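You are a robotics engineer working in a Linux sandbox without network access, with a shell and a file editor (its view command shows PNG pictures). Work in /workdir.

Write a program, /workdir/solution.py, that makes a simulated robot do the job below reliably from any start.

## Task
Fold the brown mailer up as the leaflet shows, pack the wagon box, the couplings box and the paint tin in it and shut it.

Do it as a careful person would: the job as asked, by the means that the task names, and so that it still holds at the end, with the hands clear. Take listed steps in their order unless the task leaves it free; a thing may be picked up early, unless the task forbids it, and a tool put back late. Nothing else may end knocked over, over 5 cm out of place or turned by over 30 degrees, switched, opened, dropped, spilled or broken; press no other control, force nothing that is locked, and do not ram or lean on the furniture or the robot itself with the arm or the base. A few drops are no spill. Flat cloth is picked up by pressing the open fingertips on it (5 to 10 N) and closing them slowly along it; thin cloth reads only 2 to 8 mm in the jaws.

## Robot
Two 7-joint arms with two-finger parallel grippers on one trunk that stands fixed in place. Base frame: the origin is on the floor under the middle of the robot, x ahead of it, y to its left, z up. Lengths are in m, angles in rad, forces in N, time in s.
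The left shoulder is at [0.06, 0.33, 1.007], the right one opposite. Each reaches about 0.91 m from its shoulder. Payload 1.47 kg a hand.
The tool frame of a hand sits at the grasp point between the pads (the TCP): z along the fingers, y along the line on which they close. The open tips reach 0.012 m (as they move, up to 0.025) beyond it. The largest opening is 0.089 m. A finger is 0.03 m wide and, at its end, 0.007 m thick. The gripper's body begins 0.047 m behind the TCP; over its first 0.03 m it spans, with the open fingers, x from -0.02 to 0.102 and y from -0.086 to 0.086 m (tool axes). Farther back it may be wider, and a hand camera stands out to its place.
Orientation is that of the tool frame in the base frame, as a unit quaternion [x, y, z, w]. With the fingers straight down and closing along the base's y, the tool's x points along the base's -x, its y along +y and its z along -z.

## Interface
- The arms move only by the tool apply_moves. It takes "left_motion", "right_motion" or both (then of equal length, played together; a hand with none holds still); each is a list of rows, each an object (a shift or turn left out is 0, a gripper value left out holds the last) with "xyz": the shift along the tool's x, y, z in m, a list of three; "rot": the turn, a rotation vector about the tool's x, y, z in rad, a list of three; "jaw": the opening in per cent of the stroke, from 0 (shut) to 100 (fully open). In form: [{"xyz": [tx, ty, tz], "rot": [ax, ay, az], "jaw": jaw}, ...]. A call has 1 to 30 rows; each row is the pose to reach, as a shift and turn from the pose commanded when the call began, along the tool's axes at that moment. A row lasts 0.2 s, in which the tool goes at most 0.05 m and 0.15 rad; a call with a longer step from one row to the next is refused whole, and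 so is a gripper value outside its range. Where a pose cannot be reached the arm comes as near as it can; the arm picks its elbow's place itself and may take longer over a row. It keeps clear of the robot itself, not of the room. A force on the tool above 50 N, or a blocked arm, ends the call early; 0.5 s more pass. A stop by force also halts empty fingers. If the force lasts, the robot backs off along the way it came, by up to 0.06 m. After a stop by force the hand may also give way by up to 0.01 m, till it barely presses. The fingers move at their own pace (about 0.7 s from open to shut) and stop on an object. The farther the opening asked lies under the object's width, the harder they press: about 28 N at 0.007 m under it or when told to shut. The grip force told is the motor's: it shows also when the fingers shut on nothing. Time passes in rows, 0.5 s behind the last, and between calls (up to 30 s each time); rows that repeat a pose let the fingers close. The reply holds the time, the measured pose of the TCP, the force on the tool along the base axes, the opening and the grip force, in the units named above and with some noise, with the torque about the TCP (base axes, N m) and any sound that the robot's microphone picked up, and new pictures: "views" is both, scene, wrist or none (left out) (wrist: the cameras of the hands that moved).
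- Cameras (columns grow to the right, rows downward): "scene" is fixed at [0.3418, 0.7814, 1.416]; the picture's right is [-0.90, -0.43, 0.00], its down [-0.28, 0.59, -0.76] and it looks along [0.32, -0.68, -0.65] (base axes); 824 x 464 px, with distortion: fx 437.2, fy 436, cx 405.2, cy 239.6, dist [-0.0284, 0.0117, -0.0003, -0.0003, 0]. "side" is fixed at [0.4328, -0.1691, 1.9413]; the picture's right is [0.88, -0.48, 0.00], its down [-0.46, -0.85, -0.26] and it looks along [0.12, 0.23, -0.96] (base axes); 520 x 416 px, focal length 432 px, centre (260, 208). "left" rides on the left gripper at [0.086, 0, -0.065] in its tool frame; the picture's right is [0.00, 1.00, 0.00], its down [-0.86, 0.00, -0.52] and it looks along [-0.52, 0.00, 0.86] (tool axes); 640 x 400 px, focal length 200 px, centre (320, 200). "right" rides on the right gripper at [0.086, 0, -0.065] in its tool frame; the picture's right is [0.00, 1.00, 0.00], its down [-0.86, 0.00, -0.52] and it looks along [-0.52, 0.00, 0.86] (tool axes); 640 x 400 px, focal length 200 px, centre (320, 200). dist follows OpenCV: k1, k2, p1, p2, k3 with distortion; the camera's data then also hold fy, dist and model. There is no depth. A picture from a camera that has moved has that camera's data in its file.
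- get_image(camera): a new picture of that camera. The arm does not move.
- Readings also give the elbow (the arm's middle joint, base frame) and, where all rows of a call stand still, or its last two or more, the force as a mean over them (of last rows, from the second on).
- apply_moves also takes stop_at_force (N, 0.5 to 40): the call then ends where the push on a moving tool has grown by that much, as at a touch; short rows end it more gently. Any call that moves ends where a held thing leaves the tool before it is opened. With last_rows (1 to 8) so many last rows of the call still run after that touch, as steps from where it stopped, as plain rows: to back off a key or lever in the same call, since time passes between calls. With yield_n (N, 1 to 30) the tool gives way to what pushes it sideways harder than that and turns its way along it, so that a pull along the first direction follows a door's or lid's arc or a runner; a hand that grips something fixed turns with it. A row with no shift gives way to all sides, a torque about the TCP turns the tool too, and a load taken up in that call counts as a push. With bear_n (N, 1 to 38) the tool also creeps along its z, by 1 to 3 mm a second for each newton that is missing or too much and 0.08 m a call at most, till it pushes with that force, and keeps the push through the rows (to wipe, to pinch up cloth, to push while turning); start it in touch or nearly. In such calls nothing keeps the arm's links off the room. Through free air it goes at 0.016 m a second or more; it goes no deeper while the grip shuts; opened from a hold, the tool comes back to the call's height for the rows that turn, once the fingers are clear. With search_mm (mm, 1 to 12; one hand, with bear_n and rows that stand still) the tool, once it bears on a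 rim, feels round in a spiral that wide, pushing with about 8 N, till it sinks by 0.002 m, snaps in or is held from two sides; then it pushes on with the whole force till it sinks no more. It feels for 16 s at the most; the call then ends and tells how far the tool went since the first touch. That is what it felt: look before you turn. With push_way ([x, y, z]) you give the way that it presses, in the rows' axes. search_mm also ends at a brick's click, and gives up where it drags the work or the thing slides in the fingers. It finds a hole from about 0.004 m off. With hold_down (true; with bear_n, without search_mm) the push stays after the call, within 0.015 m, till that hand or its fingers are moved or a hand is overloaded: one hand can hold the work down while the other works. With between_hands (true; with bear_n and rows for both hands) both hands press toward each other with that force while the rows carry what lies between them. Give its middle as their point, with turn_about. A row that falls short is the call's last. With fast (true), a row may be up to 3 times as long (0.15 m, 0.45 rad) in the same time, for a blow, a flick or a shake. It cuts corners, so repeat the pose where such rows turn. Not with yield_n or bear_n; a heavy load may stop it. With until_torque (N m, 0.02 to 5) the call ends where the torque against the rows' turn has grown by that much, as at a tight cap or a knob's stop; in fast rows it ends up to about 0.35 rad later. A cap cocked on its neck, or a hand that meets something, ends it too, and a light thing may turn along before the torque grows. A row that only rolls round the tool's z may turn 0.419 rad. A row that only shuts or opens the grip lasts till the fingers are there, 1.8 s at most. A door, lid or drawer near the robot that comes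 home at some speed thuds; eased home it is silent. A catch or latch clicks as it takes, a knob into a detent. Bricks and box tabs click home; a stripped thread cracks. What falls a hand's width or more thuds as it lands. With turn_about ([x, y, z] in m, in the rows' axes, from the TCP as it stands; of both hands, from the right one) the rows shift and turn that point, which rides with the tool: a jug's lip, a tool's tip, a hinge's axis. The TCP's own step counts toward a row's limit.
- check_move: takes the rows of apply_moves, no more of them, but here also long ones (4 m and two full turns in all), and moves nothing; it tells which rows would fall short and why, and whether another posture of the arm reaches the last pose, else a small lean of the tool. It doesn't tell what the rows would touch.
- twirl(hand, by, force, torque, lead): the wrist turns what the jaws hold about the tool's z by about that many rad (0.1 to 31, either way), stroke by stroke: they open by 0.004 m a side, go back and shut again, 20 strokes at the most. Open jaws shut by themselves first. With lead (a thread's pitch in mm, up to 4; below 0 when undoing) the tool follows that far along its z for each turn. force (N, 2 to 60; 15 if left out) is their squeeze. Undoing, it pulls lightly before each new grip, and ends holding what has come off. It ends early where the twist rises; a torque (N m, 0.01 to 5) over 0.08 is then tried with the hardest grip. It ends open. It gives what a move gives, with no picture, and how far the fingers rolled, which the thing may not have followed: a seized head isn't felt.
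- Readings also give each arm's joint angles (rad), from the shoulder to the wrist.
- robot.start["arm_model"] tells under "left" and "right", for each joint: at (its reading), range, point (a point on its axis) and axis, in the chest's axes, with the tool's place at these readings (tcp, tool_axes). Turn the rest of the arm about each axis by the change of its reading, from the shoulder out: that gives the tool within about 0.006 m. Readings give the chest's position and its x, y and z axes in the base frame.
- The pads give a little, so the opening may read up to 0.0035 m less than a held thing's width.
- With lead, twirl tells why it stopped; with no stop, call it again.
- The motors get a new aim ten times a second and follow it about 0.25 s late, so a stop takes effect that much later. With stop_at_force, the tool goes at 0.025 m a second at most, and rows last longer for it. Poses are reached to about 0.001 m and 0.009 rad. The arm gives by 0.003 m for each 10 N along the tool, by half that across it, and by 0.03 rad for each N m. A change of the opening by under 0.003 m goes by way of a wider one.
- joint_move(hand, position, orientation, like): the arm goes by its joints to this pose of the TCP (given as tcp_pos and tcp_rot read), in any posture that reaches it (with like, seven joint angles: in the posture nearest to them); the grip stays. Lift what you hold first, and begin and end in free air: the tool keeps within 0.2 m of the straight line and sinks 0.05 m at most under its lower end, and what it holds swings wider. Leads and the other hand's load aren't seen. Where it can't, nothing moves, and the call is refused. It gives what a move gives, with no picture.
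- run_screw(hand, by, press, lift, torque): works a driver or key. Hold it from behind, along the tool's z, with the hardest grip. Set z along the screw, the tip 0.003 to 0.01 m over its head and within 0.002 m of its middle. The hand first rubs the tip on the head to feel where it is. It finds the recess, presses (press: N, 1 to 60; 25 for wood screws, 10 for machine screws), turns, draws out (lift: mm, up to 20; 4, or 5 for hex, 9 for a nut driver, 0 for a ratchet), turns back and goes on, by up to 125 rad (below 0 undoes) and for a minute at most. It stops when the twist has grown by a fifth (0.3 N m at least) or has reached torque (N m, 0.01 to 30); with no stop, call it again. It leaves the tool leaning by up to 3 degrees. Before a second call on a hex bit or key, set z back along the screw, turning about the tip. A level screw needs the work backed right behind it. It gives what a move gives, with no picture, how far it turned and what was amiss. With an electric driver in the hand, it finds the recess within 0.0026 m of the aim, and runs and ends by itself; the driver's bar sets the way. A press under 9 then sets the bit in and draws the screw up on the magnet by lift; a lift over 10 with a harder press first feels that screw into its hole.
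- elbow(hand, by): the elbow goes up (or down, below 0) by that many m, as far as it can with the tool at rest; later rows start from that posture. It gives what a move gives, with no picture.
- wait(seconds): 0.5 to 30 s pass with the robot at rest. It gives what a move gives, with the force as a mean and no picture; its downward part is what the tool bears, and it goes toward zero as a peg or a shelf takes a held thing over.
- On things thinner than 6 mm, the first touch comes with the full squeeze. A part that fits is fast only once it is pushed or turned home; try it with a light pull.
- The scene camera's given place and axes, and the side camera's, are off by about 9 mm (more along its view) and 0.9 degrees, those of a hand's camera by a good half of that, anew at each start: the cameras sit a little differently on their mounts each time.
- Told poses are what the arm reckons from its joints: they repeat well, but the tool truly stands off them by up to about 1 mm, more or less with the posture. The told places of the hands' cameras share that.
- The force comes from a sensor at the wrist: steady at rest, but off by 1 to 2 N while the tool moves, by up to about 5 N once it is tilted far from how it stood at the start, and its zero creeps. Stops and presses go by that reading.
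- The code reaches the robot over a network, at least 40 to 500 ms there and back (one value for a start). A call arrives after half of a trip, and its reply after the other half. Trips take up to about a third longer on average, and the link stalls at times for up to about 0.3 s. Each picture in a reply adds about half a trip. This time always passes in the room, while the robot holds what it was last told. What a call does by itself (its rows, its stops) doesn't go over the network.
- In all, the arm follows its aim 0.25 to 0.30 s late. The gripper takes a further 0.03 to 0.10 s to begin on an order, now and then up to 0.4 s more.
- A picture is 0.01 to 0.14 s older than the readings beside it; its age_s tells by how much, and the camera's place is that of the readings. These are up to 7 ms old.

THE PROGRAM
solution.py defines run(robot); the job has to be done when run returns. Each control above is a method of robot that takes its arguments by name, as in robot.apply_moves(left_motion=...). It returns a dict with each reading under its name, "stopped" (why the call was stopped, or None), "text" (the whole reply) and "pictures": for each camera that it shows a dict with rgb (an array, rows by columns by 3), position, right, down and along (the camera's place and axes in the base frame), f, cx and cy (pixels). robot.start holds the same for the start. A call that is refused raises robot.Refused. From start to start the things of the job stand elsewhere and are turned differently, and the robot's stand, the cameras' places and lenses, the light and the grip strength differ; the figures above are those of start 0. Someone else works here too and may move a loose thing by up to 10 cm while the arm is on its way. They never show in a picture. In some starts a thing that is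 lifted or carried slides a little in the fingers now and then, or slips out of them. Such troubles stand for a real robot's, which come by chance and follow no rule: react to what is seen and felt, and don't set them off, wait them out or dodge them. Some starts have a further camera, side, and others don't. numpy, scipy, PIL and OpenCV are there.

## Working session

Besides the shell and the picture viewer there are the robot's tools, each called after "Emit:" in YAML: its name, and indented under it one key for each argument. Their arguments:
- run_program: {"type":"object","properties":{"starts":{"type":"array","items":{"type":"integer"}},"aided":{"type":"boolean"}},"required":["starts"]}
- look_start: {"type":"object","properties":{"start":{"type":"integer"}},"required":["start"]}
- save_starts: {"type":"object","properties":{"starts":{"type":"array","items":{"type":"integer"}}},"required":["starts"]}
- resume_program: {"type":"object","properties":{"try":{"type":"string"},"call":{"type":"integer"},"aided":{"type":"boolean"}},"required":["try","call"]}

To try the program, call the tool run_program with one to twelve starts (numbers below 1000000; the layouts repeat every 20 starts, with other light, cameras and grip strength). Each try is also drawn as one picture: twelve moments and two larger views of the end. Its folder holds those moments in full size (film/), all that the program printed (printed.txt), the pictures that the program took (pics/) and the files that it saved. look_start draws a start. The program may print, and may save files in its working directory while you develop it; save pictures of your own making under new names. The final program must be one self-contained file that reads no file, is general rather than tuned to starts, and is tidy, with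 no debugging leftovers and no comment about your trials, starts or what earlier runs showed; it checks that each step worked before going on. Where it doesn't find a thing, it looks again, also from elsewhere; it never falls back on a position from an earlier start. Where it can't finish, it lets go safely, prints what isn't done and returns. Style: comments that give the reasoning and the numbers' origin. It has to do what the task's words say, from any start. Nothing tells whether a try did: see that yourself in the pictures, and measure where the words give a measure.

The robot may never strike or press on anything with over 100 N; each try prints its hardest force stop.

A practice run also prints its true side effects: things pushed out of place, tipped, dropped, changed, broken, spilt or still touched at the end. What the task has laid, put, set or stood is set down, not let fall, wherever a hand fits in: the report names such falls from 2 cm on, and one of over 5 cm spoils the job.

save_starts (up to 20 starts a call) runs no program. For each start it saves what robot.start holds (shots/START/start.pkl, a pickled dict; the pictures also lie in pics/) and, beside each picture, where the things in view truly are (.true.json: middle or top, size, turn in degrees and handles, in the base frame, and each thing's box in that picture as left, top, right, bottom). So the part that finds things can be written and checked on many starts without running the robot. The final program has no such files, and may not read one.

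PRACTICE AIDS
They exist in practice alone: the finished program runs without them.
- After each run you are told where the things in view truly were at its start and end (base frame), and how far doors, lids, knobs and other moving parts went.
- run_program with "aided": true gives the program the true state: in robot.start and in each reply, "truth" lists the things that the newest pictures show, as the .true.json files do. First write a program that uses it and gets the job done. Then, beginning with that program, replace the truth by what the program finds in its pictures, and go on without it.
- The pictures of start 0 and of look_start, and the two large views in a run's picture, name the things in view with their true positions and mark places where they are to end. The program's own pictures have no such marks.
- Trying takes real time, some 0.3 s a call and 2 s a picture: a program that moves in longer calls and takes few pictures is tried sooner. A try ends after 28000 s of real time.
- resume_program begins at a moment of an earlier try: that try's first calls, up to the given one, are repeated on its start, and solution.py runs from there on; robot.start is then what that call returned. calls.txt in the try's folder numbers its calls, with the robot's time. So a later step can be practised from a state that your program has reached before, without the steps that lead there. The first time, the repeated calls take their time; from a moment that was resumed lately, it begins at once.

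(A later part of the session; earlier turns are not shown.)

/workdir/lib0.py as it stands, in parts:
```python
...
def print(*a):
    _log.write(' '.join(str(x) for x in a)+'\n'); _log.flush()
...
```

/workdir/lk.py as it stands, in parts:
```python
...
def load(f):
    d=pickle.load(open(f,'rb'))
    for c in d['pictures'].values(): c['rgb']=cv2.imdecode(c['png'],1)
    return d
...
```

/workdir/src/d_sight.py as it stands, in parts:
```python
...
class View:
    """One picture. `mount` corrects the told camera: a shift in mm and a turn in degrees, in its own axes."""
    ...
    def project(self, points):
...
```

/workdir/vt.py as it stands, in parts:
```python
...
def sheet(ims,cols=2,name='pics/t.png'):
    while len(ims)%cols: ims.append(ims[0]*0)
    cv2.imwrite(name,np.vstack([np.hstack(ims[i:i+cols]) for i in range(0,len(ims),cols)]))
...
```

```bash
cd /workdir && cat src/g_pack.py src/h_shut.py src/y_dev.py exp.py
```

```text
def pack(rig, thing, centre, along):
    """Carry one of the goods, which stands at `centre` with its length `along`, into the tray."""
    grip_y = along if thing.by_length else np.cross(W, along)
    width = thing.size[0 if thing.by_length else 1]
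    camera = np.cross(W, grip_y)
    out = centre - rig.shoulder("right")
    camera = camera * np.sign(camera @ out)
    tips = thing.size[2] - 13  # above the thing's foot
    pick = tip_at(centre * [1, 1, 0] + (BOARD + tips) * W, tool(camera), width)
    rig.ready(right=shifted(pick, 120 * W))
    rig.go(right=[shifted(pick._replace(w=width + 28), z * W) for z in (120, 80, 40, 20, 0)]); say(rig, 'at')
    rig.go(right=[pick._replace(w=width - 8)] * 2); say(rig, 'grip'); log(rig.sensed('right').w, rig.force('right'))
    place = tip_at((*thing.place, CARD + tips), tool(-V if thing.by_length else -U), width)._replace(w=width - 8)
    over = shifted(place, 100 * W)
    lifted = shifted(rig.aim("right"), 100 * W)
    first, last = (wrap(heading(pose.R[:, 0]) - heading(out)) for pose in (lifted, over))
    half = Pose(over.p * [0, 0, 1] + [220, -10, 0], rot(W, (last - first) / 2) @ lifted.R, over.w)
    rig.go(right=[lifted] * 4, carrying=True); log('weight', rig.force('right'))
    rig.go(right=[half, over, shifted(place, 10 * W)], carrying=True); say(rig, 'over')
    rig.move(right=shifted(place, -4 * W), stop_at_force=3, step=3, carrying=True); say(rig, 'down'); log(rig.sensed('right').p - place.p)
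    let_go = rig.aim("right")._replace(w=width + 7)
    rig.go(right=[let_go] * 2 + [shifted(let_go, 100 * W), Pose(half.p, let_go.R, let_go.w)]); say(rig, 'packed')


BOARD = 6.0
Thing = namedtuple("Thing", "name size by_length place")
GOODS = (Thing("wagon box", (92, 42, 30), False, (0, -14)),
         Thing("couplings box", (52, 36, 20), True, (-20, 29)),
         Thing("paint tin", (34, 34, 30), True, (40, 29)))


def lid_axes(lid):
    """Along the lid from its hinge, and out of its outer face; `lid` is 0 lying back and 180 shut."""
    return V * cos(lid) + W * sin(lid), V * sin(lid) - W * cos(lid)


def on_lid(lid, u, s, inside=0.0, back=5.0):
    """The back wall leans out as far as its ears let it, which sets the hinge 5 mm back."""
    along, outer = lid_axes(lid)
    return np.array([u, 56.5 + back, 62.3]) + s * along - inside * outer


def tuck_grip(hand, lid, tuck, w):
    u, lean = (30, 30) if hand == "right" else (-10, 0)
    return tip_at(on_lid(lid, u, 109.6) + 22 * lid_axes(tuck)[0], rot(U, tuck - 90) @ tool(-U, lean, U), w)


def crease_wing(rig, hand, lid, tuck):
    """The other hand takes the lid by the tuck, and keeps it."""
    holder, side = OTHER[hand], SIDE[hand]

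    def tip(u, inside):
        return tip_at(on_lid(lid, side * u, 60, inside), tool(-V, 50, side * U))

    start = tuck_grip(holder, lid, tuck, 60)
    rig.go(**{holder: [shifted(backed(start, 50), -120 * side * U), backed(start, 50), start]})
    rig.go(**{holder: [start._replace(w=0)] * 2}); say(rig, 'tuck')
    rig.go(**{hand: [shifted(tip(200, 0), 50 * W), tip(165, -36), tip(120, -34)]})
    rig.go(**{hand: [tip(*p) for p in ((120, -15), (120, 10), (110, 32), (92, 46), (71, 46), (71, 46))]}, step=12); say(rig, 'wing')
    rig.go(**{hand: [tip(100, 50), tip(150, 50)]}, step=25); say(rig, 'off')
    leave(rig, hand, 30)


def on_wall(w):
    return tip_at((89.8, -20, 47), tool(-V, 40, -V), w)


def over_tuck(lid, tuck, radius, off=0.0):
    """The shut left fingers, upright, on the tuck's outer face."""
    along, outer = lid_axes(lid + tuck)
    return tip_at(on_lid(lid, 0, 109.6) + radius * along + (CARD / 2 + 4.5 * abs(outer[1]) + off) * outer, tool(-U))


def crease_flaps(rig, lid, tuck):
    ready(rig, left=-U, right=-U)
    rig.go(left=parked("left", tool(-V)))
    crease_wing(rig, "left", lid, tuck)
    rig.go(right=[rig.aim("right")._replace(w=60)] * 2)
    leave(rig, "right", 50); say(rig, 'released')
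    ready(rig, left=-U, right=-V)
    crease_wing(rig, "right", lid, tuck)
    rig.go(right=[shifted(backed(on_wall(38), 70), 60 * U), backed(on_wall(38), 50), on_wall(38)]); say(rig, 'at wall')
    rig.go(right=[on_wall(0)] * 2); say(rig, 'wall'); log(rig.sensed('right').w)
    rig.pressing.add("right")
    rig.go(right=shifted(on_wall(0), rig.give("right", on_wall(0).p, -6 * W)), step=3)
    behind = over_tuck(lid, tuck - lid, 36, 26)
    rig.go(left=[rig.aim("left")._replace(w=44)] * 2 + [backed(rig.aim("left")._replace(w=44), 55)] + [shifted(behind, 45 * W)] * 2 + [behind]); say(rig, 'behind')
    rig.go(left=[over_tuck(*p) for p in ((70, 20, 34), (90, 25, 34), (110, 28, 36))], step=20); say(rig, 'pushed')
    rig.go(left=[over_tuck(111, *p) for p in ((45, 41), (65, 42), (85, 42), (102, 41), (102, 41))], step=10); say(rig, 'tuck bent')
    rig.go(left=[over_tuck(111, 75, 50), shifted(over_tuck(111, 60, 62), 40 * W)], step=20); say(rig, 'eased')
    leave(rig, "left", 30)
    rig.go(right=on_wall(0), step=3)
    rig.pressing.discard("right")
    rig.go(right=[on_wall(36)] * 2)
    leave(rig, "right", 50); say(rig, 'creased')


def on_wing(hand, lid, s, reach, wing, depth):
    """One finger's corner on the lid, `s` from the hinge and `reach` from the middle; the
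    other's beside the wing, `wing` from the middle and `depth` inside the lid."""
    side = SIDE[hand]
    along, outer = lid_axes(lid)
    z = -unit([side * np.interp(lid, (145, 166), (0.85, 0.4)), np.interp(lid, (75, 100, 140), (0.52, 0.28, 0)), 1])
    span = side * (wing - reach) * U - (depth + CARD / 2) * outer
    span -= along * (span @ z) / (along @ z)
    y = -side * unit(span)
    x = np.cross(y, z)
    x, y = x * -np.sign(x @ along), y * -np.sign(x @ along)
    corner = on_lid(lid, side * reach, s, -CARD / 2)
    return tip_at(corner + 15 * x, np.stack([x, y, z], 1), min(np.linalg.norm(span), OPEN), -span)


def on_tuck(lid, tuck, radius, s):
    """The left hand with one finger on the lid and the other on the tuck."""
    back = on_lid(lid, -15, s, -CARD / 2, 0)
    along, outer = lid_axes(lid + tuck)
    span = back - (on_lid(lid, -15, 109.6, back=0) + radius * along + CARD / 2 * outer)
    return tip_at(back, tool(-U, np.degrees(np.arctan2(span[2], span[1])), -V), np.linalg.norm(span), V)


def wings_in(rig, lid):
    def both(*ways):
        return [[on_wing(hand, *p) for p in ways] for hand in HANDS]

    ready(rig, left=V, right=V)
    wide = [on_wing(hand, lid - 8, 102, 62, 122, 42) for hand in HANDS]
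    rig.go(*[[shifted(pose, SIDE[hand] * 70 * U + 60 * W), backed(pose, 30), pose] for hand, pose in zip(HANDS, wide)]); say(rig, 'wide')
    rig.go(*both((lid - 3, 102, 60, 114, 38), (lid - 3, 101, 54, 98, 36), (lid - 2, 99, 50, 85, 32), (lid, 96, 48, 76, 28)), step=8); say(rig, 'wings')
    for part in (((96, 92), (108, 87)), ((118, 84), (130, 82), (142, 82))):
        rig.go(*both(*[(*p, 48, 76, 27) for p in part]), step=4); say(rig, part[-1][0])
    rig.go(*both((146, 82, 49, 92, 28), (152, 84, 50, 112, 28), (160, 88, 52, 120, 28), (167, 90, 52, 120, 26), (167, 90, 52, 120, 26)), step=6); say(rig, 'pressed')
    rig.go(*both(*[(angle, 88, 52, 120, 28) for angle in (150, 130, 115)]), step=10); say(rig, 'eased')
    rig.go(*[[backed(rig.aim(hand), 50), parked(hand, rig.aim(hand).R, 78)] for hand in HANDS]); say(rig, 'left')


def backstop():
    toward = unit([1, 0.17, 0])
    return tip_at((-20, 70.5, 44), tool(np.cross(W, toward), 55, toward))


def tuck_in(rig):
    ready(rig, left=-U, right=V)
    start, stop = on_tuck(122, 40, 48, 75), backstop()
    rig.go([shifted(start, -100 * U + 50 * W), backed(start, 40), start], [shifted(stop, 160 * U + 30 * V + 60 * W), shifted(stop, 20 * V + 10 * W), shifted(stop, 10 * V)]); say(rig, 'before')
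    rig.go(on_tuck(140, 40, 48, 75), stop, step=8); say(rig, 'on lid')
    for part in (((55, 47, 73), (78, 44, 68)), ((98, 40, 64), (120, 37, 62), (120, 37, 62))):
        rig.go(left=[on_tuck(140, *p) for p in part], step=6); say(rig, part[-1][0])
    rig.go(left=on_tuck(149, 120, 36, 62), step=4); say(rig, 'edge')
    rig.go(left=on_tuck(158, 116, 35, 62), step=4); say(rig, 'in')
    rig.go(left=[tip_at(on_lid(lid, -15, 62, -CARD / 2, 0), tool(-U, lean, -V), 72, V) for lid, lean in ((158, 12), (162, 8), (170, 4), (177, 2))], step=6); say(rig, 'down')
    top = tip_at(on_lid(180, -10, 92, -CARD / 2, 0), tool(-U))
    rig.go(left=[shifted(rig.aim("left"), 30 * W)] * 2); say(rig, 'lifted')
    rig.go(right=[shifted(stop, 20 * V + 30 * W), shifted(stop, 130 * U + 20 * V + 70 * W)])
    rig.go(left=[backed(top, 35)] * 3 + [backed(top, 15)])
    rig.go(left=[top, shifted(top, rig.give("left", top.p, -8 * W))], step=4); say(rig, 'pressed')
    leave(rig, "left", 60)
    leave(rig, "right", 30); say(rig, 'shut')

import pickle
np.set_printoptions(precision=1, suppress=True, linewidth=200)
_log = open('log.txt', 'w')
def log(*a):
    _log.write(' '.join(str(x) for x in a) + '\n'); _log.flush()
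TRUTH = {}
def note(o):
    for t in o.get('truth', []) or []: TRUTH[t['name'].replace('brown mailer ', '')] = t
def true_pose(T):
    t = T['brown mailer']; c = np.array(t['centre'][:2]) * 1000; y = np.radians(t['yaw'])
    R = np.array([[np.cos(y), -np.sin(y)], [np.sin(y), np.cos(y)]]); A = [[1, 0, 0], [0, 1, 0], [0, 0, 57.3]]; b = [0, 0, 0]
    for n, p in (('front wall', (0, -56.5)), ('back wall', (0, 56.5)), ('left outer wall', (-93.2, 0)), ('right outer wall', (93.2, 0))):
        if n in T:
            q = R @ p; d = np.array(T[n]['pivot'][:2]) * 1000 - c - q
            if abs(d).max() < 2.2:
                A += [[1, 0, -q[1]], [0, 1, q[0]]]; b += list(d)
                A += [[0, 0, 50]]; b += [50 * np.radians(wrap(heading(T[n]['axis']) - t['yaw'], 90))]
    d = np.linalg.lstsq(np.array(A, float), np.array(b, float), rcond=None)[0]
    return np.array([*(c + d[:2]), t['yaw'] + np.degrees(d[2])])
def truth_frame(g):
    note(g.reading); p = true_pose(TRUTH); g.origin = np.array([p[0], p[1], 740.]); g.axes = rot(W, p[2])
def truth_angles(g=None):
    return {''.join(w[0] for w in n.split()): t['now'] for n, t in TRUTH.items() if 'now' in t}
def say(g, tag, hands=HANDS):
    o = g.reading; note(o)
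    tr = sorted(o.get('truth', []) or [], key=lambda t: t['name'])
    a = ' '.join(f"{''.join(w[0] for w in t['name'].split()[2:])}={t['now']:.0f}" for t in tr if 'now' in t and abs(t['now']) > 2.5)
    m = ' '.join(f"M{np.round(g.axes.T @ (np.array(t['centre']) * 1000 - g.origin))} {wrap(t['yaw'] - heading(g.axes[:, 0])):.0f} {t['tilt']}" for t in tr if t['name'] == 'brown mailer')
    snd = [l for l in o.get('text', '').split('\n') if 'click' in l or 'thud' in l]
    log(f"{tag} t={o['time']:.0f}", *[f"{h[0].upper()} e{np.round(g.sensed(h).p - g.aim(h).p).astype(int)} F{np.round(g.force(h)).astype(int)} w{g.sensed(h).w:.0f}" for h in hands if np.linalg.norm(g.force(h)) > 1.5 or np.linalg.norm(g.sensed(h).p - g.aim(h).p) > 2.5], '|', a, m, '|', o.get('stopped') or '', *snd)
def guarded(f):
    def run(robot):
        try: f(robot)
        except (Trouble, robot.Refused) as e:
            import traceback; log('TROUBLE', e, [l.name + ':' + str(l.lineno) for l in traceback.extract_tb(e.__traceback__)][1:])
    return run
def joints(g, tag=''):
    log(tag, *[f"{h[0].upper()} q{np.array(g.reading[h + '_joint angles'])} el{np.round(np.array(g.reading[h + '_elbow']) * 1000)}" for h in HANDS])
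def heard(o):
    l = [l for l in o.get('text', '').split('\n') if l and not l.startswith(('left_', 'right_', 'time', 'chest', 'truth', 'left joints', 'right joints', 'stopped', 'stops so'))]
    if l: log('HEARD', l)
_n = [0]
def shoot(g, name, cams=HANDS):
    out = {}; seen = {}
    for cam in cams:
        o = g.robot.get_image(camera=cam); note(o); c = dict(o['pictures'][cam])
        for t in o.get('truth', []) or []: seen[t['name'].replace('brown mailer ', '')] = t
        c['png'] = cv2.imencode('.png', c.pop('rgb'))[1]; out[cam] = c
    pickle.dump(dict(name=name, pictures=out, truth=seen, hands={h: tuple(g.sensed_in_base(h)) for h in HANDS}, frame=(g.origin, g.axes)), open(f'look_{_n[0]:02d}_{name}.pkl', 'wb')); _n[0] += 1
def viewpoint(hand, camera, target=(0, 30, 60), distance=360, lean=30):
    R = tool(camera, lean, SIDE[hand] * U)
    return Pose(np.array(target) - R @ (distance * np.array([-sin(12), 0, cos(12)]) + [86, 0, -65]), R, 0)
def refresh(g, name, left=V, right=V):
    g.ready(left=viewpoint('left', left), right=viewpoint('right', right))
    old = g.origin, g.axes
    shoot(g, name, ('scene',) + HANDS); g.reading['truth'] = []; truth_frame(g)
    log(f"LOOK {name} t={g.reading['time']:.0f}", old[1].T @ (g.origin - old[0]), f"{wrap(heading(g.axes[:, 0]) - heading(old[1][:, 0])):.1f}", ' '.join(f'{k}={v:.0f}' for k, v in sorted(truth_angles().items()) if abs(v) > 2.5))
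def dev_pack(g):
    for th in GOODS:
        t = TRUTH[th.name]; yaw = t['yaw'] if th.name != 'paint tin' else TRUTH['couplings box']['yaw']
        pack(g, th, g.axes.T @ (np.array(t['centre']) * 1000 - g.origin), g.axes.T @ rot(W, yaw) @ U)
PLACES = {564: (500, 220), 689: (505, 220), 341: (470, 255), 345: (450, 240), 361: (440, 220), 311: (440, 190), 356: (470, 280), 548: (470, 220)}
@guarded
def run(g):
    g=rig=Rig(g); truth_frame(g)
    x0, y0 = PLACES.get(round(TRUTH['brown mailer']['centre'][0] * 1000), (450, 230))
    edge = min((g.origin + g.axes @ p)[0] for p in PRESS_POINTS) - 15
    for i in range(7):
        place = np.array([x0, y0, 740.])
        if np.linalg.norm(place - g.origin) < 15 and abs(wrap(heading(g.axes[:, 0]) + 90)) < 4: break
        slide_blank(g, place, -90, edge); old = g.origin, g.axes
        shoot(g, 'slid', ('scene',) + HANDS); g.reading['truth'] = []; truth_frame(g); log('miss', old[1].T @ (g.origin - old[0]), wrap(heading(g.axes[:, 0]) - heading(old[1][:, 0])))
    for c in (-V, V):
        refresh(g, 'cal', c, c)
    g.ready(**{h: tip_at((SIDE[h] * 110, 60, 150), tool(V)) for h in HANDS}); shoot(g, 'cal')
    g.ready(**{h: tip_at((SIDE[h] * 130, 30, 170), tool(SIDE[h] * U)) for h in HANDS}); shoot(g, 'cal')
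    g.ready(right=tip_at((300, 0, 200), tool(V))); shoot(g, 'goods', ('right',))
    g.ready(right=tip_at((400, 100, 250), tool(V))); shoot(g, 'goods', ('right',))
    back_wall(g); refresh(g, 'back')
    front_wall(g); refresh(g, 'front', V, -V)
    ready(g, left=-U, right=V); hold_base(g, 'left'); ear(g, 'right', 1); ear(g, 'right', -1); leave(g, 'right', 10); leave(g, 'left', 100); refresh(g, 'earsR')
    ready(g, left=V, right=U); hold_base(g, 'right', 30, 15); ear(g, 'left', 1); ear(g, 'left', -1); leave(g, 'left', 10); leave(g, 'right', 100); refresh(g, 'earsL', -V, V)
    lid_back(g, truth_angles()['bw']); refresh(g, 'lidback', V, -V)
    ready(g, left=-U, right=-V); hold_base(g, 'left', 30, 15); curl_side(g, 'right'); side_wall(g, 'right', True); leave(g, 'left', 100); refresh(g, 'sideR', -V, V)
    ready(g, left=V, right=U); hold_base(g, 'right', 30, 15); curl_side(g, 'left'); side_wall(g, 'left', False); leave(g, 'right', 100); refresh(g, 'sideL', -V, V)
    ready(g, left=-V); dev_pack(g); refresh(g, 'packed', -V, V)
    a = truth_angles(); crease_flaps(g, a['bw'] + a['l'], a['bw'] + a['l'] + a['tf']); refresh(g, 'creased', V, -V)
    a = truth_angles(); wings_in(g, a['bw'] + a['l']); refresh(g, 'wings', -V, V)
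    tuck_in(g); refresh(g, 'end', -V, V)
```

```bash
cd /workdir; cat lg lq mk lk.py vt.py v4.py; cat src_055/f_fold.py | sed -n 50,85p
```

```text
#!/bin/bash
# lg [run] [start]
cd /workdir; n=$(ls runs | tail -1 | cut -d_ -f1); for d in runs/${1:-$n}_*${2}; do echo $d; grep -v -E '^(HEARD ..stops so|left_|right_|time:|r$|l$|$)' $d/log.txt | sed -E 's/; the commanded pose.*//; s/: the force on the tool changed.*//; s/\[ +/[/g; s/  +/ /g; s/ \]/]/g; s/\. / /g; s/\.\]/]/g; s/-0\b([^.])/0\1/g; s/ \| $//'; done; date +%T
#!/bin/bash
./lg $1 $2 | sed -E "s/ (lbe|lfe|rbe|rfe|low|row|liw|riw|lwt|rwt)=[0-9]+//g; s/ ?'(lbe|lfe|rbe|rfe|low|row|liw|riw|lwt|rwt)': [0-9.]+,?//g"
#!/bin/bash
cd /workdir; cat src/[a-x]_*.py src/y_dev.py exp.py > solution.py; python3 -m py_compile solution.py && echo built; date +%T
import pickle,glob,cv2,numpy as np,sys
def load(f):
    d=pickle.load(open(f,'rb'))
    for c in d['pictures'].values(): c['rgb']=cv2.imdecode(c['png'],1)
    return d
if __name__=='__main__':
    ims=[]
    for f in sys.argv[1:]:
        d=load(f); print(f,len(d['truth']))
        ims+= [d['pictures'][h]['rgb'][:,:,::-1] for h in('left','right') if h in d['pictures']]
    while len(ims)%3: ims.append(ims[0]*0)
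    cv2.imwrite('pics/t.png',np.vstack([np.hstack(ims[i:i+3]) for i in range(0,len(ims),3)]))
import sys,time,json,pickle,glob
for f in sorted(glob.glob('/workdir/src/[a-x]_*.py')): exec(open(f).read())
np.set_printoptions(precision=1,suppress=True,linewidth=200)
_s=open('/workdir/src/y_dev.py').read(); exec(_s[_s.index('def true_pose'):_s.index('def truth_frame')])
from lk import load
def draw(view,state,S=2,crop=(120,0,520,260),found=None):
    im=cv2.resize(view.picture['rgb'][:,:,::-1],None,fx=S,fy=S,interpolation=cv2.INTER_CUBIC); im=(255*(im/255.)**.7).astype(np.uint8)
    for o in outlines(state): cv2.polylines(im,[np.int32(((view.project(o)+.5)*S-.5)*16)],True,(0,200,0),1,cv2.LINE_AA,4)
    if found is not None:
        for p in found[3]:
            if np.isfinite(p[0]): cv2.circle(im,tuple(np.int32(((p+.5)*S-.5)*16)),16,(0,0,255),-1,cv2.LINE_AA,4)
    return im[crop[1]*S:crop[3]*S,crop[0]*S:crop[2]*S] if crop else im
def sheet(ims,cols=2,name='pics/t.png'):
    while len(ims)%cols: ims.append(ims[0]*0)
    cv2.imwrite(name,np.vstack([np.hstack(ims[i:i+cols]) for i in range(0,len(ims),cols)]))
def pose(s): return np.array([s['x'],s['y'],s['yaw']])
exec(open('v2.py').read().split("if __name__")[0])
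EARS=lambda s:{s+' front ear':80,s+' back ear':80}
LOCK=lambda s:{s+' outer':90,s+' top':85,s+' inner':95,s+' front ear':90,s+' back ear':90}
L3=('back','lid','tuck'); L4=L3+('front',); WG=('left wing','right wing')
STAGE=dict(back=(dict(back=68,lid=79,tuck=80),L3),front=(dict(front=70),L4),earsR=(EARS('right'),L4),earsL=(EARS('left'),L4),lidback=(dict(lid=42,tuck=60),L4),
 sideR=(dict(LOCK('right'),back=86,front=88,lid=62,tuck=80),L4),sideL=(LOCK('left'),L4),packed=({},L3),creased=({'lid':85,'tuck':136,'left wing':55,'right wing':55},L3+WG),wings=({'lid':138,'tuck':185,'left wing':88,'right wing':88},L3),end=(dict(lid=180,tuck=267),('back','lid')))
SH={'front':'front wall','back':'back wall'}
ims=[]
for run in sys.argv[1:]:
    st,m,views,_,ok,tp=calib(run); print(run,pose(st)-tp,f"{st['z']:.1f} {ok:.2f}")
    for f in sorted(glob.glob(f'runs/{run}/look_*.pkl')):
        d=load(f)
        if d['name'] not in STAGE: continue
        exp,free=STAGE[d['name']]; views=[View(h,d['pictures'][h],st['z'],m[h]) for h in HANDS]; t=time.time()
        st,q=fit_mailer(views,[dict(st,**exp)],free); T=d['truth']
        print(' ',d['name'],pose(st)-true_pose(T) if 'brown mailer' in T else None,f'q{q:.2f} {time.time()-t:.1f}s',*[f'{n}={st[n]:.1f}' for n in free],'| true',*[f"{n[0]}={T[n]['now']}" for n in('front wall','back wall','lid','tuck flap','left lid wing','right lid wing') if n in T])
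        ims+=[draw(v,st,2,(160,0,480,240),f) for v,f in zip(views,DEBUG['found'])]
pickle.dump(ims,open('/tmp/ims.pkl','wb'))
    say(rig, 'pushed')
    for part in (((3, 7, 14, 1), (7, 9, 14, 2.5), (12, 13, 14, 3.7)), ((18, 17, 14, 3.7), (25, 22, 14, 3.7))):
        rig.go(right=[pushing(*a) for a in part], step=7); say(rig, part[-1][0])
    rig.go(right=[pad(on_arc(hinge, -V, 20, 72), 30), pad(hinge - 72 * V + 3.5 * W, 40)]); say(rig, 'off')
    rig.go(right=[pad(hinge - 56 * V + 3.5 * W, 40)] + [pad(on_arc(hinge, -V, a, r, 1.5), 40) for a, r in ((15, 53), (30, 50), (45, 48))], step=8); say(rig, 'in')
    way = [pad(on_arc(hinge, -V, a, 48, 1.5), 38, w) for a, w in ((60, 42), (75, 42), (90, 35), (105, 28), (120, 20), (137, 14))]
    rig.go(right=way + way[-1:] * 2, step=12); say(rig, 'over')
    rig.go(right=[pad(on_arc(hinge, -V, a, 52, 1.5), 35, 14) for a in (120, 105, 90, 70)] + [pad((52, -110, 110), 30, 14)], step=20)
    leave(rig, "right", 30)
    leave(rig, "left", 150); say(rig, 'front')


def back_wall(rig, x, y, yaw):
    hinge = np.array([38, 56.5, 0])

    def pad(point, lean, w=OPEN):
        return tip_at(point, tool(U, lean, V), w, V)

    holder = tip_at((128, -12, CARD), tool(V, 48, U))
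    ready(rig, left=U, right=V)
    rig.go([pad(hinge + 234 * V + 60 * W, 3.5), pad(hinge + 234 * V + 8 * W, 3.5)], [backed(holder, 80), backed(holder, 25)])
    rig.press("right", holder, -22 * W + 2 * V); say(rig, 'held')
    rig.go(left=[pad(hinge + v * V + z * W, 3.5) for v, z in ((233, 0), (228, -0.5), (224, -2), (220, -3))], step=3)
    say(rig, 'pushed')
    rig.go(left=[pad(on_arc(hinge, V, a, r, 1.5), lean) for a, r, lean in ((1, 220, 4), (3, 220, 6), (8, 220, 9), (14, 219, 12), (21, 216, 15), (28, 212, 15))], step=15); say(rig, 28)
    rig.go(left=[pad(on_arc(hinge, V, a, r, 1.5), 15) for a, r in ((21, 217), (12, 222), (8, 234), (1, 234))]); say(rig, 'off')
    for part in (((1, 218, 15), (8, 215, 17), (15, 213, 20), (25, 210, 22)), ((40, 206, 25), (55, 205, 25), (72, 205, 25), (90, 205, 25))):
        rig.go(left=[pad(on_arc(hinge, V, a, r, 0.5), lean) for a, r, lean in part], step=15 if part[0][0] < 5 else 30); say(rig, part[-1][0])
    way = [pad(on_arc(hinge, V, a, 200, 1.5), lean) for a, lean in ((105, 20), (120, 15), (134, 10), (148, 5))]
    rig.go(left=way + way[-1:] * 10, step=30); say(rig, 'over')
    grip = tip_at(on_arc(hinge, V, 83, 197), tool(U), CARD)
    rig.go(left=[pad(on_arc(hinge, V, a, 200, 1.5), 5) for a in (125, 105, 88)] + [grip._replace(w=OPEN), grip._replace(w=45)] + [grip._replace(w=0)] * 3); say(rig, 'grip')
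    leave(rig, "right", 100); say(rig, 'back')
    shift = rig.axes.T @ (np.array([x, y, rig.origin[2]]) - rig.origin)
    turn = wrap(yaw - heading(rig.axes[:, 0]))
    way = [Pose(rot(W, turn * t) @ grip.p + shift * t, rot(W, turn * t) @ grip.R, 0) for t in (0.25, 0.5, 0.75, 1)]
```

```bash
cd /workdir && cat lay2.py; python3 lay2.py | head -40; ls shots/0 shots/0/pics; cat shots/0/pics/*scene.true.json | head -c 3000; ls runs | tail -8; ls runs/056_start7
```

```text
import json,glob,numpy as np
for s in range(20):
    T={}
    for f in glob.glob(f'shots/{s}/pics/*.true.json'):
        for t in json.load(open(f))['things']: T[t['name']]=t
    m=T['brown mailer']; b=T.get('goods board',dict(yaw=0,centre=[0,-9])); a=np.radians(b['yaw']); R=np.array([[np.cos(a),-np.sin(a)],[np.sin(a),np.cos(a)]])
    C=np.array([[sx*70,sy*125] for sx in(-1,1) for sy in(-1,1)])@R.T+np.array(b['centre'][:2])*1000
    top=C[np.argsort(-C[:,1])[:2]].round().astype(int).tolist()
    g=[(n[0],)+tuple(int(v*1000) for v in T[n]['centre'][:2]) for n in('wagon box','couplings box','paint tin') if n in T]
    others=[(n,[int(v*1000) for v in t.get('centre',t.get('top'))[:2]]) for n,t in T.items() if not n.startswith('brown') and n not in('wagon box','couplings box','paint tin','goods board')]
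    print(s,[int(v*1000) for v in m['centre'][:2]],int(m['yaw']),'board top',top,g,others)
0 [564, 236] -76 board top [[-70, -8875], [70, -8875]] [('w', 673, -213), ('c', 693, -135), ('p', 739, -72)] []
1 [458, 211] -105 board top [[-70, -8875], [70, -8875]] [('w', 652, -150), ('c', 641, -230), ('p', 602, -298)] []
2 [345, 181] -78 board top [[302, -62], [552, -80]] [('w', 347, -136), ('c', 427, -131), ('p', 501, -156)] []
3 [311, 21] -79 board top [[410, -145], [550, -160]] [('w', 459, -351), ('c', 458, -271), ('p', 486, -198)] []
4 [450, 115] -64 board top [[-70, -8875], [70, -8875]] [('w', 698, -181), ('c', 632, -226), ('p', 556, -243)] []
5 [348, 133] -110 board top [[348, -53], [488, -68]] [('w', 413, -110), ('c', 415, -191), ('p', 388, -263)] []
6 [377, 120] -99 board top [[581, -79], [707, -140]] [('w', 621, -155), ('c', 595, -231), ('p', 545, -290)] []
7 [361, 179] -74 board top [[593, 25], [718, -38]] [('w', 565, -185), ('c', 592, -109), ('p', 643, -51)] []
8 [356, 154] -118 board top [[353, -54], [266, -164]] [('w', 468, -232), ('c', 398, -191), ('p', 351, -129)] []
9 [689, 263] 122 board top [[676, -75], [536, -77]] [('w', 609, -276), ('c', 598, -196), ('p', 617, -121)] []
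10 [342, 45] -111 board top [[682, -178], [433, -204]] [('w', 490, -269), ('c', 569, -251), ('p', 646, -262)] []
11 [383, 84] -88 board top [[479, -141], [343, -173]] [('w', 457, -352), ('c', 428, -276), ('p', 431, -198)] []
12 [374, 158] -105 board top [[639, -23], [504, -59]] [('w', 585, -89), ('c', 615, -164), ('p', 615, -242)] [('mailer leaflet', [859, 230])]
13 [341, 262] -64 board top [[397, 2], [530, -42]] [('w', 448, -68), ('c', 433, -147), ('p', 390, -212)] []
14 [345, 206] -93 board top [[679, 53], [546, 9]] [('w', 627, -17), ('c', 662, -90), ('p', 666, -167)] []
15 [358, 165] -62 board top [[535, -90], [289, -134]] [('w', 498, -169), ('c', 421, -192), ('p', 344, -185)] []
16 [443, 224] -110 board top [[-70, -8875], [70, -8875]] [('w', 458, -110), ('c', 436, -188), ('p', 388, -249)] []
17 [363, 113] -57 board top [[-70, -8875], [70, -8875]] [('w', 628, -256), ('c', 580, -191), ('p', 562, -115)] []
18 [548, 240] -66 board top [[736, -116], [494, -181]] [('w', 561, -235), ('c', 636, -205), ('p', 713, -205)] []
19 [435, 173] -114 board top [[-70, -8875], [70, -8875]] [('w', 574, -288), ('c', 643, -247), ('p', 720, -235)] []
shots/0:
pics
start.pkl

shots/0/pics:
000_left.json
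000_left.png
000_left.true.json
000_right.json
000_right.png
000_right.true.json
000_scene.json
000_scene.png
000_scene.true.json
000_side.json
000_side.png
000_side.true.json
{"time_s": 0.0, "things": [{"name": "brown mailer", "centre": [0.564, 0.236, 0.741], "size": [0.186, 0.113, 0.003], "yaw": -76.0, "tilt": 0, "foot_top_z": [0.74, 0.743], "box": [384, 263, 458, 343]}, {"name": "wagon box", "centre": [0.673, -0.213, 0.761], "size": [0.092, 0.042, 0.03], "yaw": 163.0, "tilt": 0, "foot_top_z": [0.746, 0.776], "box": [437, 158, 473, 185]}, {"name": "brown mailer inside", "top": [0.568, 0.237, 0.743], "size": [0.142, 0.086], "yaw": -76.0}, {"name": "couplings box", "centre": [0.693, -0.135, 0.756], "size": [0.052, 0.036, 0.02], "yaw": 151.0, "tilt": 0, "foot_top_z": [0.746, 0.766], "box": [426, 175, 448, 195]}, {"name": "paint tin", "centre": [0.739, -0.072, 0.761], "size": [0.034, 0.034, 0.03], "yaw": 158.0, "tilt": 0, "foot_top_z": [0.746, 0.776], "box": [404, 182, 418, 199]}, {"name": "brown mailer front wall", "centre": [0.48, 0.216, 0.741], "moves": "turns", "axis": [-0.24, 0.97, 0.0], "pivot": [0.509, 0.223, 0.741], "now": 0.0, "shut_open": [90.0, 0.0], "box": [444, 273, 486, 348]}, {"name": "brown mailer right front ear", "centre": [0.508, 0.105, 0.741], "handles": [[0.516, 0.087, 0.741]], "moves": "turns", "axis": [-0.97, -0.24, 0.0], "pivot": [0.5, 0.128, 0.741], "now": -0.0, "shut_open": [90.0, 0.0], "box": [459, 257, 485, 277]}, {"name": "brown mailer left front ear", "centre": [0.454, 0.328, 0.741], "handles": [[0.453, 0.348, 0.741]], "moves": "turns", "axis": [0.97, 0.24, 0.0], "pivot": [0.458, 0.303, 0.741], "now": -0.0, "shut_open": [90.0, 0.0], "box": [442, 341, 476, 370]}, {"name": "brown mailer right outer wall", "centre": [0.593, 0.116, 0.741], "moves":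 "turns", "axis": [-0.97, -0.24, 0.0], "pivot": [0.586, 0.146, 0.741], "now": -0.0, "shut_open": [90.0, 0.0], "box": [405, 245, 461, 272]}, {"name": "brown mailer right wall top", "centre": [0.601, 0.083, 0.741], "moves": "turns", "axis": [-0.97, -0.24, 0.0], "pivot": [0.601, 0.087, 0.741], "now": 0.0, "shut_open": [90.0, 0.0], "box": [413, 243, 460, 252]}, {"name": "brown mailer left outer wall", "centre": [0.535, 0.357, 0.741], "moves": "turns", "axis": [0.97, 0.24, 0.0], "pivot": [0.542, 0.327, 0.741], "now": -0.0, "shut_open": [90.0, 0.0], "box": [375, 331, 444, 371]}, {"name": "brown mailer right inner wall", "centre": [0.609, 0.051, 0.741], "handles": [[0.615, 0.029, 0.741]], "moves": "turns", "axis": [-0.97, -0.24, 0.0], "pivot": [0.602, 0.08, 0.741], "now": 0.0, "shut_open": [90.0, 0.0], "box": [414, 228, 461, 251]}, {"name": "brown mailer left wall top", "centre": [0.527, 0.39, 0.741], "moves": "turns", "axis": [0.97, 0.24, 0.0], "pivot": [0.528, 0.386, 0.741], "now": 0.0, "shut_open": [90.0, 0.0], "box": [376, 359, 437, 373]}, {"name": "brown mailer back wall", "centre": [0.649, 0.257, 0.741], "moves": "turns", "axis": [0.24, -0.97, 0.0], "pivot": [0.619, 0.25, 0.741], "now": -0.0, "shut_open": [90.0, 0.0], "box": [353, 260, 405, 330]}, {"name": "brown mailer right back ear", "centre": [0.675, 0.145, 0.741], "handles": [[0.675, 0.125, 0.741]]054_start7
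055_start7
056_start0
056_start13
056_start2
056_start7
056_start8
056_start9
calls.txt
film
film.png
log.txt
look_00_slid.pkl
look_01_slid.pkl
look_02_cal.pkl
look_03_cal.pkl
look_04_cal.pkl
look_05_cal.pkl
look_06_goods.pkl
look_07_goods.pkl
look_08_back.pkl
look_09_front.pkl
look_10_earsR.pkl
look_11_earsL.pkl
look_12_lidback.pkl
look_13_sideR.pkl
pics
printed.txt
solution.py
```

```bash
cd /workdir && cat > g1.py <<'EOF'
exec(open('vt.py').read())
def cases():
    for s in range(20):
        d=pickle.load(open(f'shots/{s}/start.pkl','rb'))
        for cam in ('right','left','side','scene'):
            if cam in d['pictures']:
                T={t['name']:t for t in json.load(open(f'shots/{s}/pics/000_{cam}.true.json'))['things']}
                yield f'{s}{cam}',cam,d['pictures'][cam],T
    for f in sorted(glob.glob('runs/056_*/look_*goods.pkl')):
        d=load(f); yield f[14:24],'right',d['pictures']['right'],d['truth']
if __name__=='__main__':
    ims=[]
    for name,cam,p,T in cases():
        if cam!='right' or not all(n in T for n in('wagon box','paint tin')): continue
        v=View(cam,p,740); px=v.project(np.array([T[n]['centre'] for n in('wagon box','paint tin')])*1000)
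        c=px.mean(0).astype(int); x0=np.clip(c[0]-80,0,480); y0=np.clip(c[1]-60,0,280)
        s=np.s_[y0:y0+120,x0:x0+160]
        im=p['rgb'][s][:,:,::-1]
        a=np.clip((v.green-.42*v.red)[s]*400+128,0,255).astype(np.uint8)
        b=np.clip((v.red-v.green)[s]*200+60,0,255).astype(np.uint8)
        ims.append(cv2.resize(np.hstack([im,np.dstack([a]*3),np.dstack([b]*3)]),None,fx=1.3,fy=1.3))
    print(len(ims)); sheet(ims[:21],3)
EOF
python3 g1.py
```

```text
30
```

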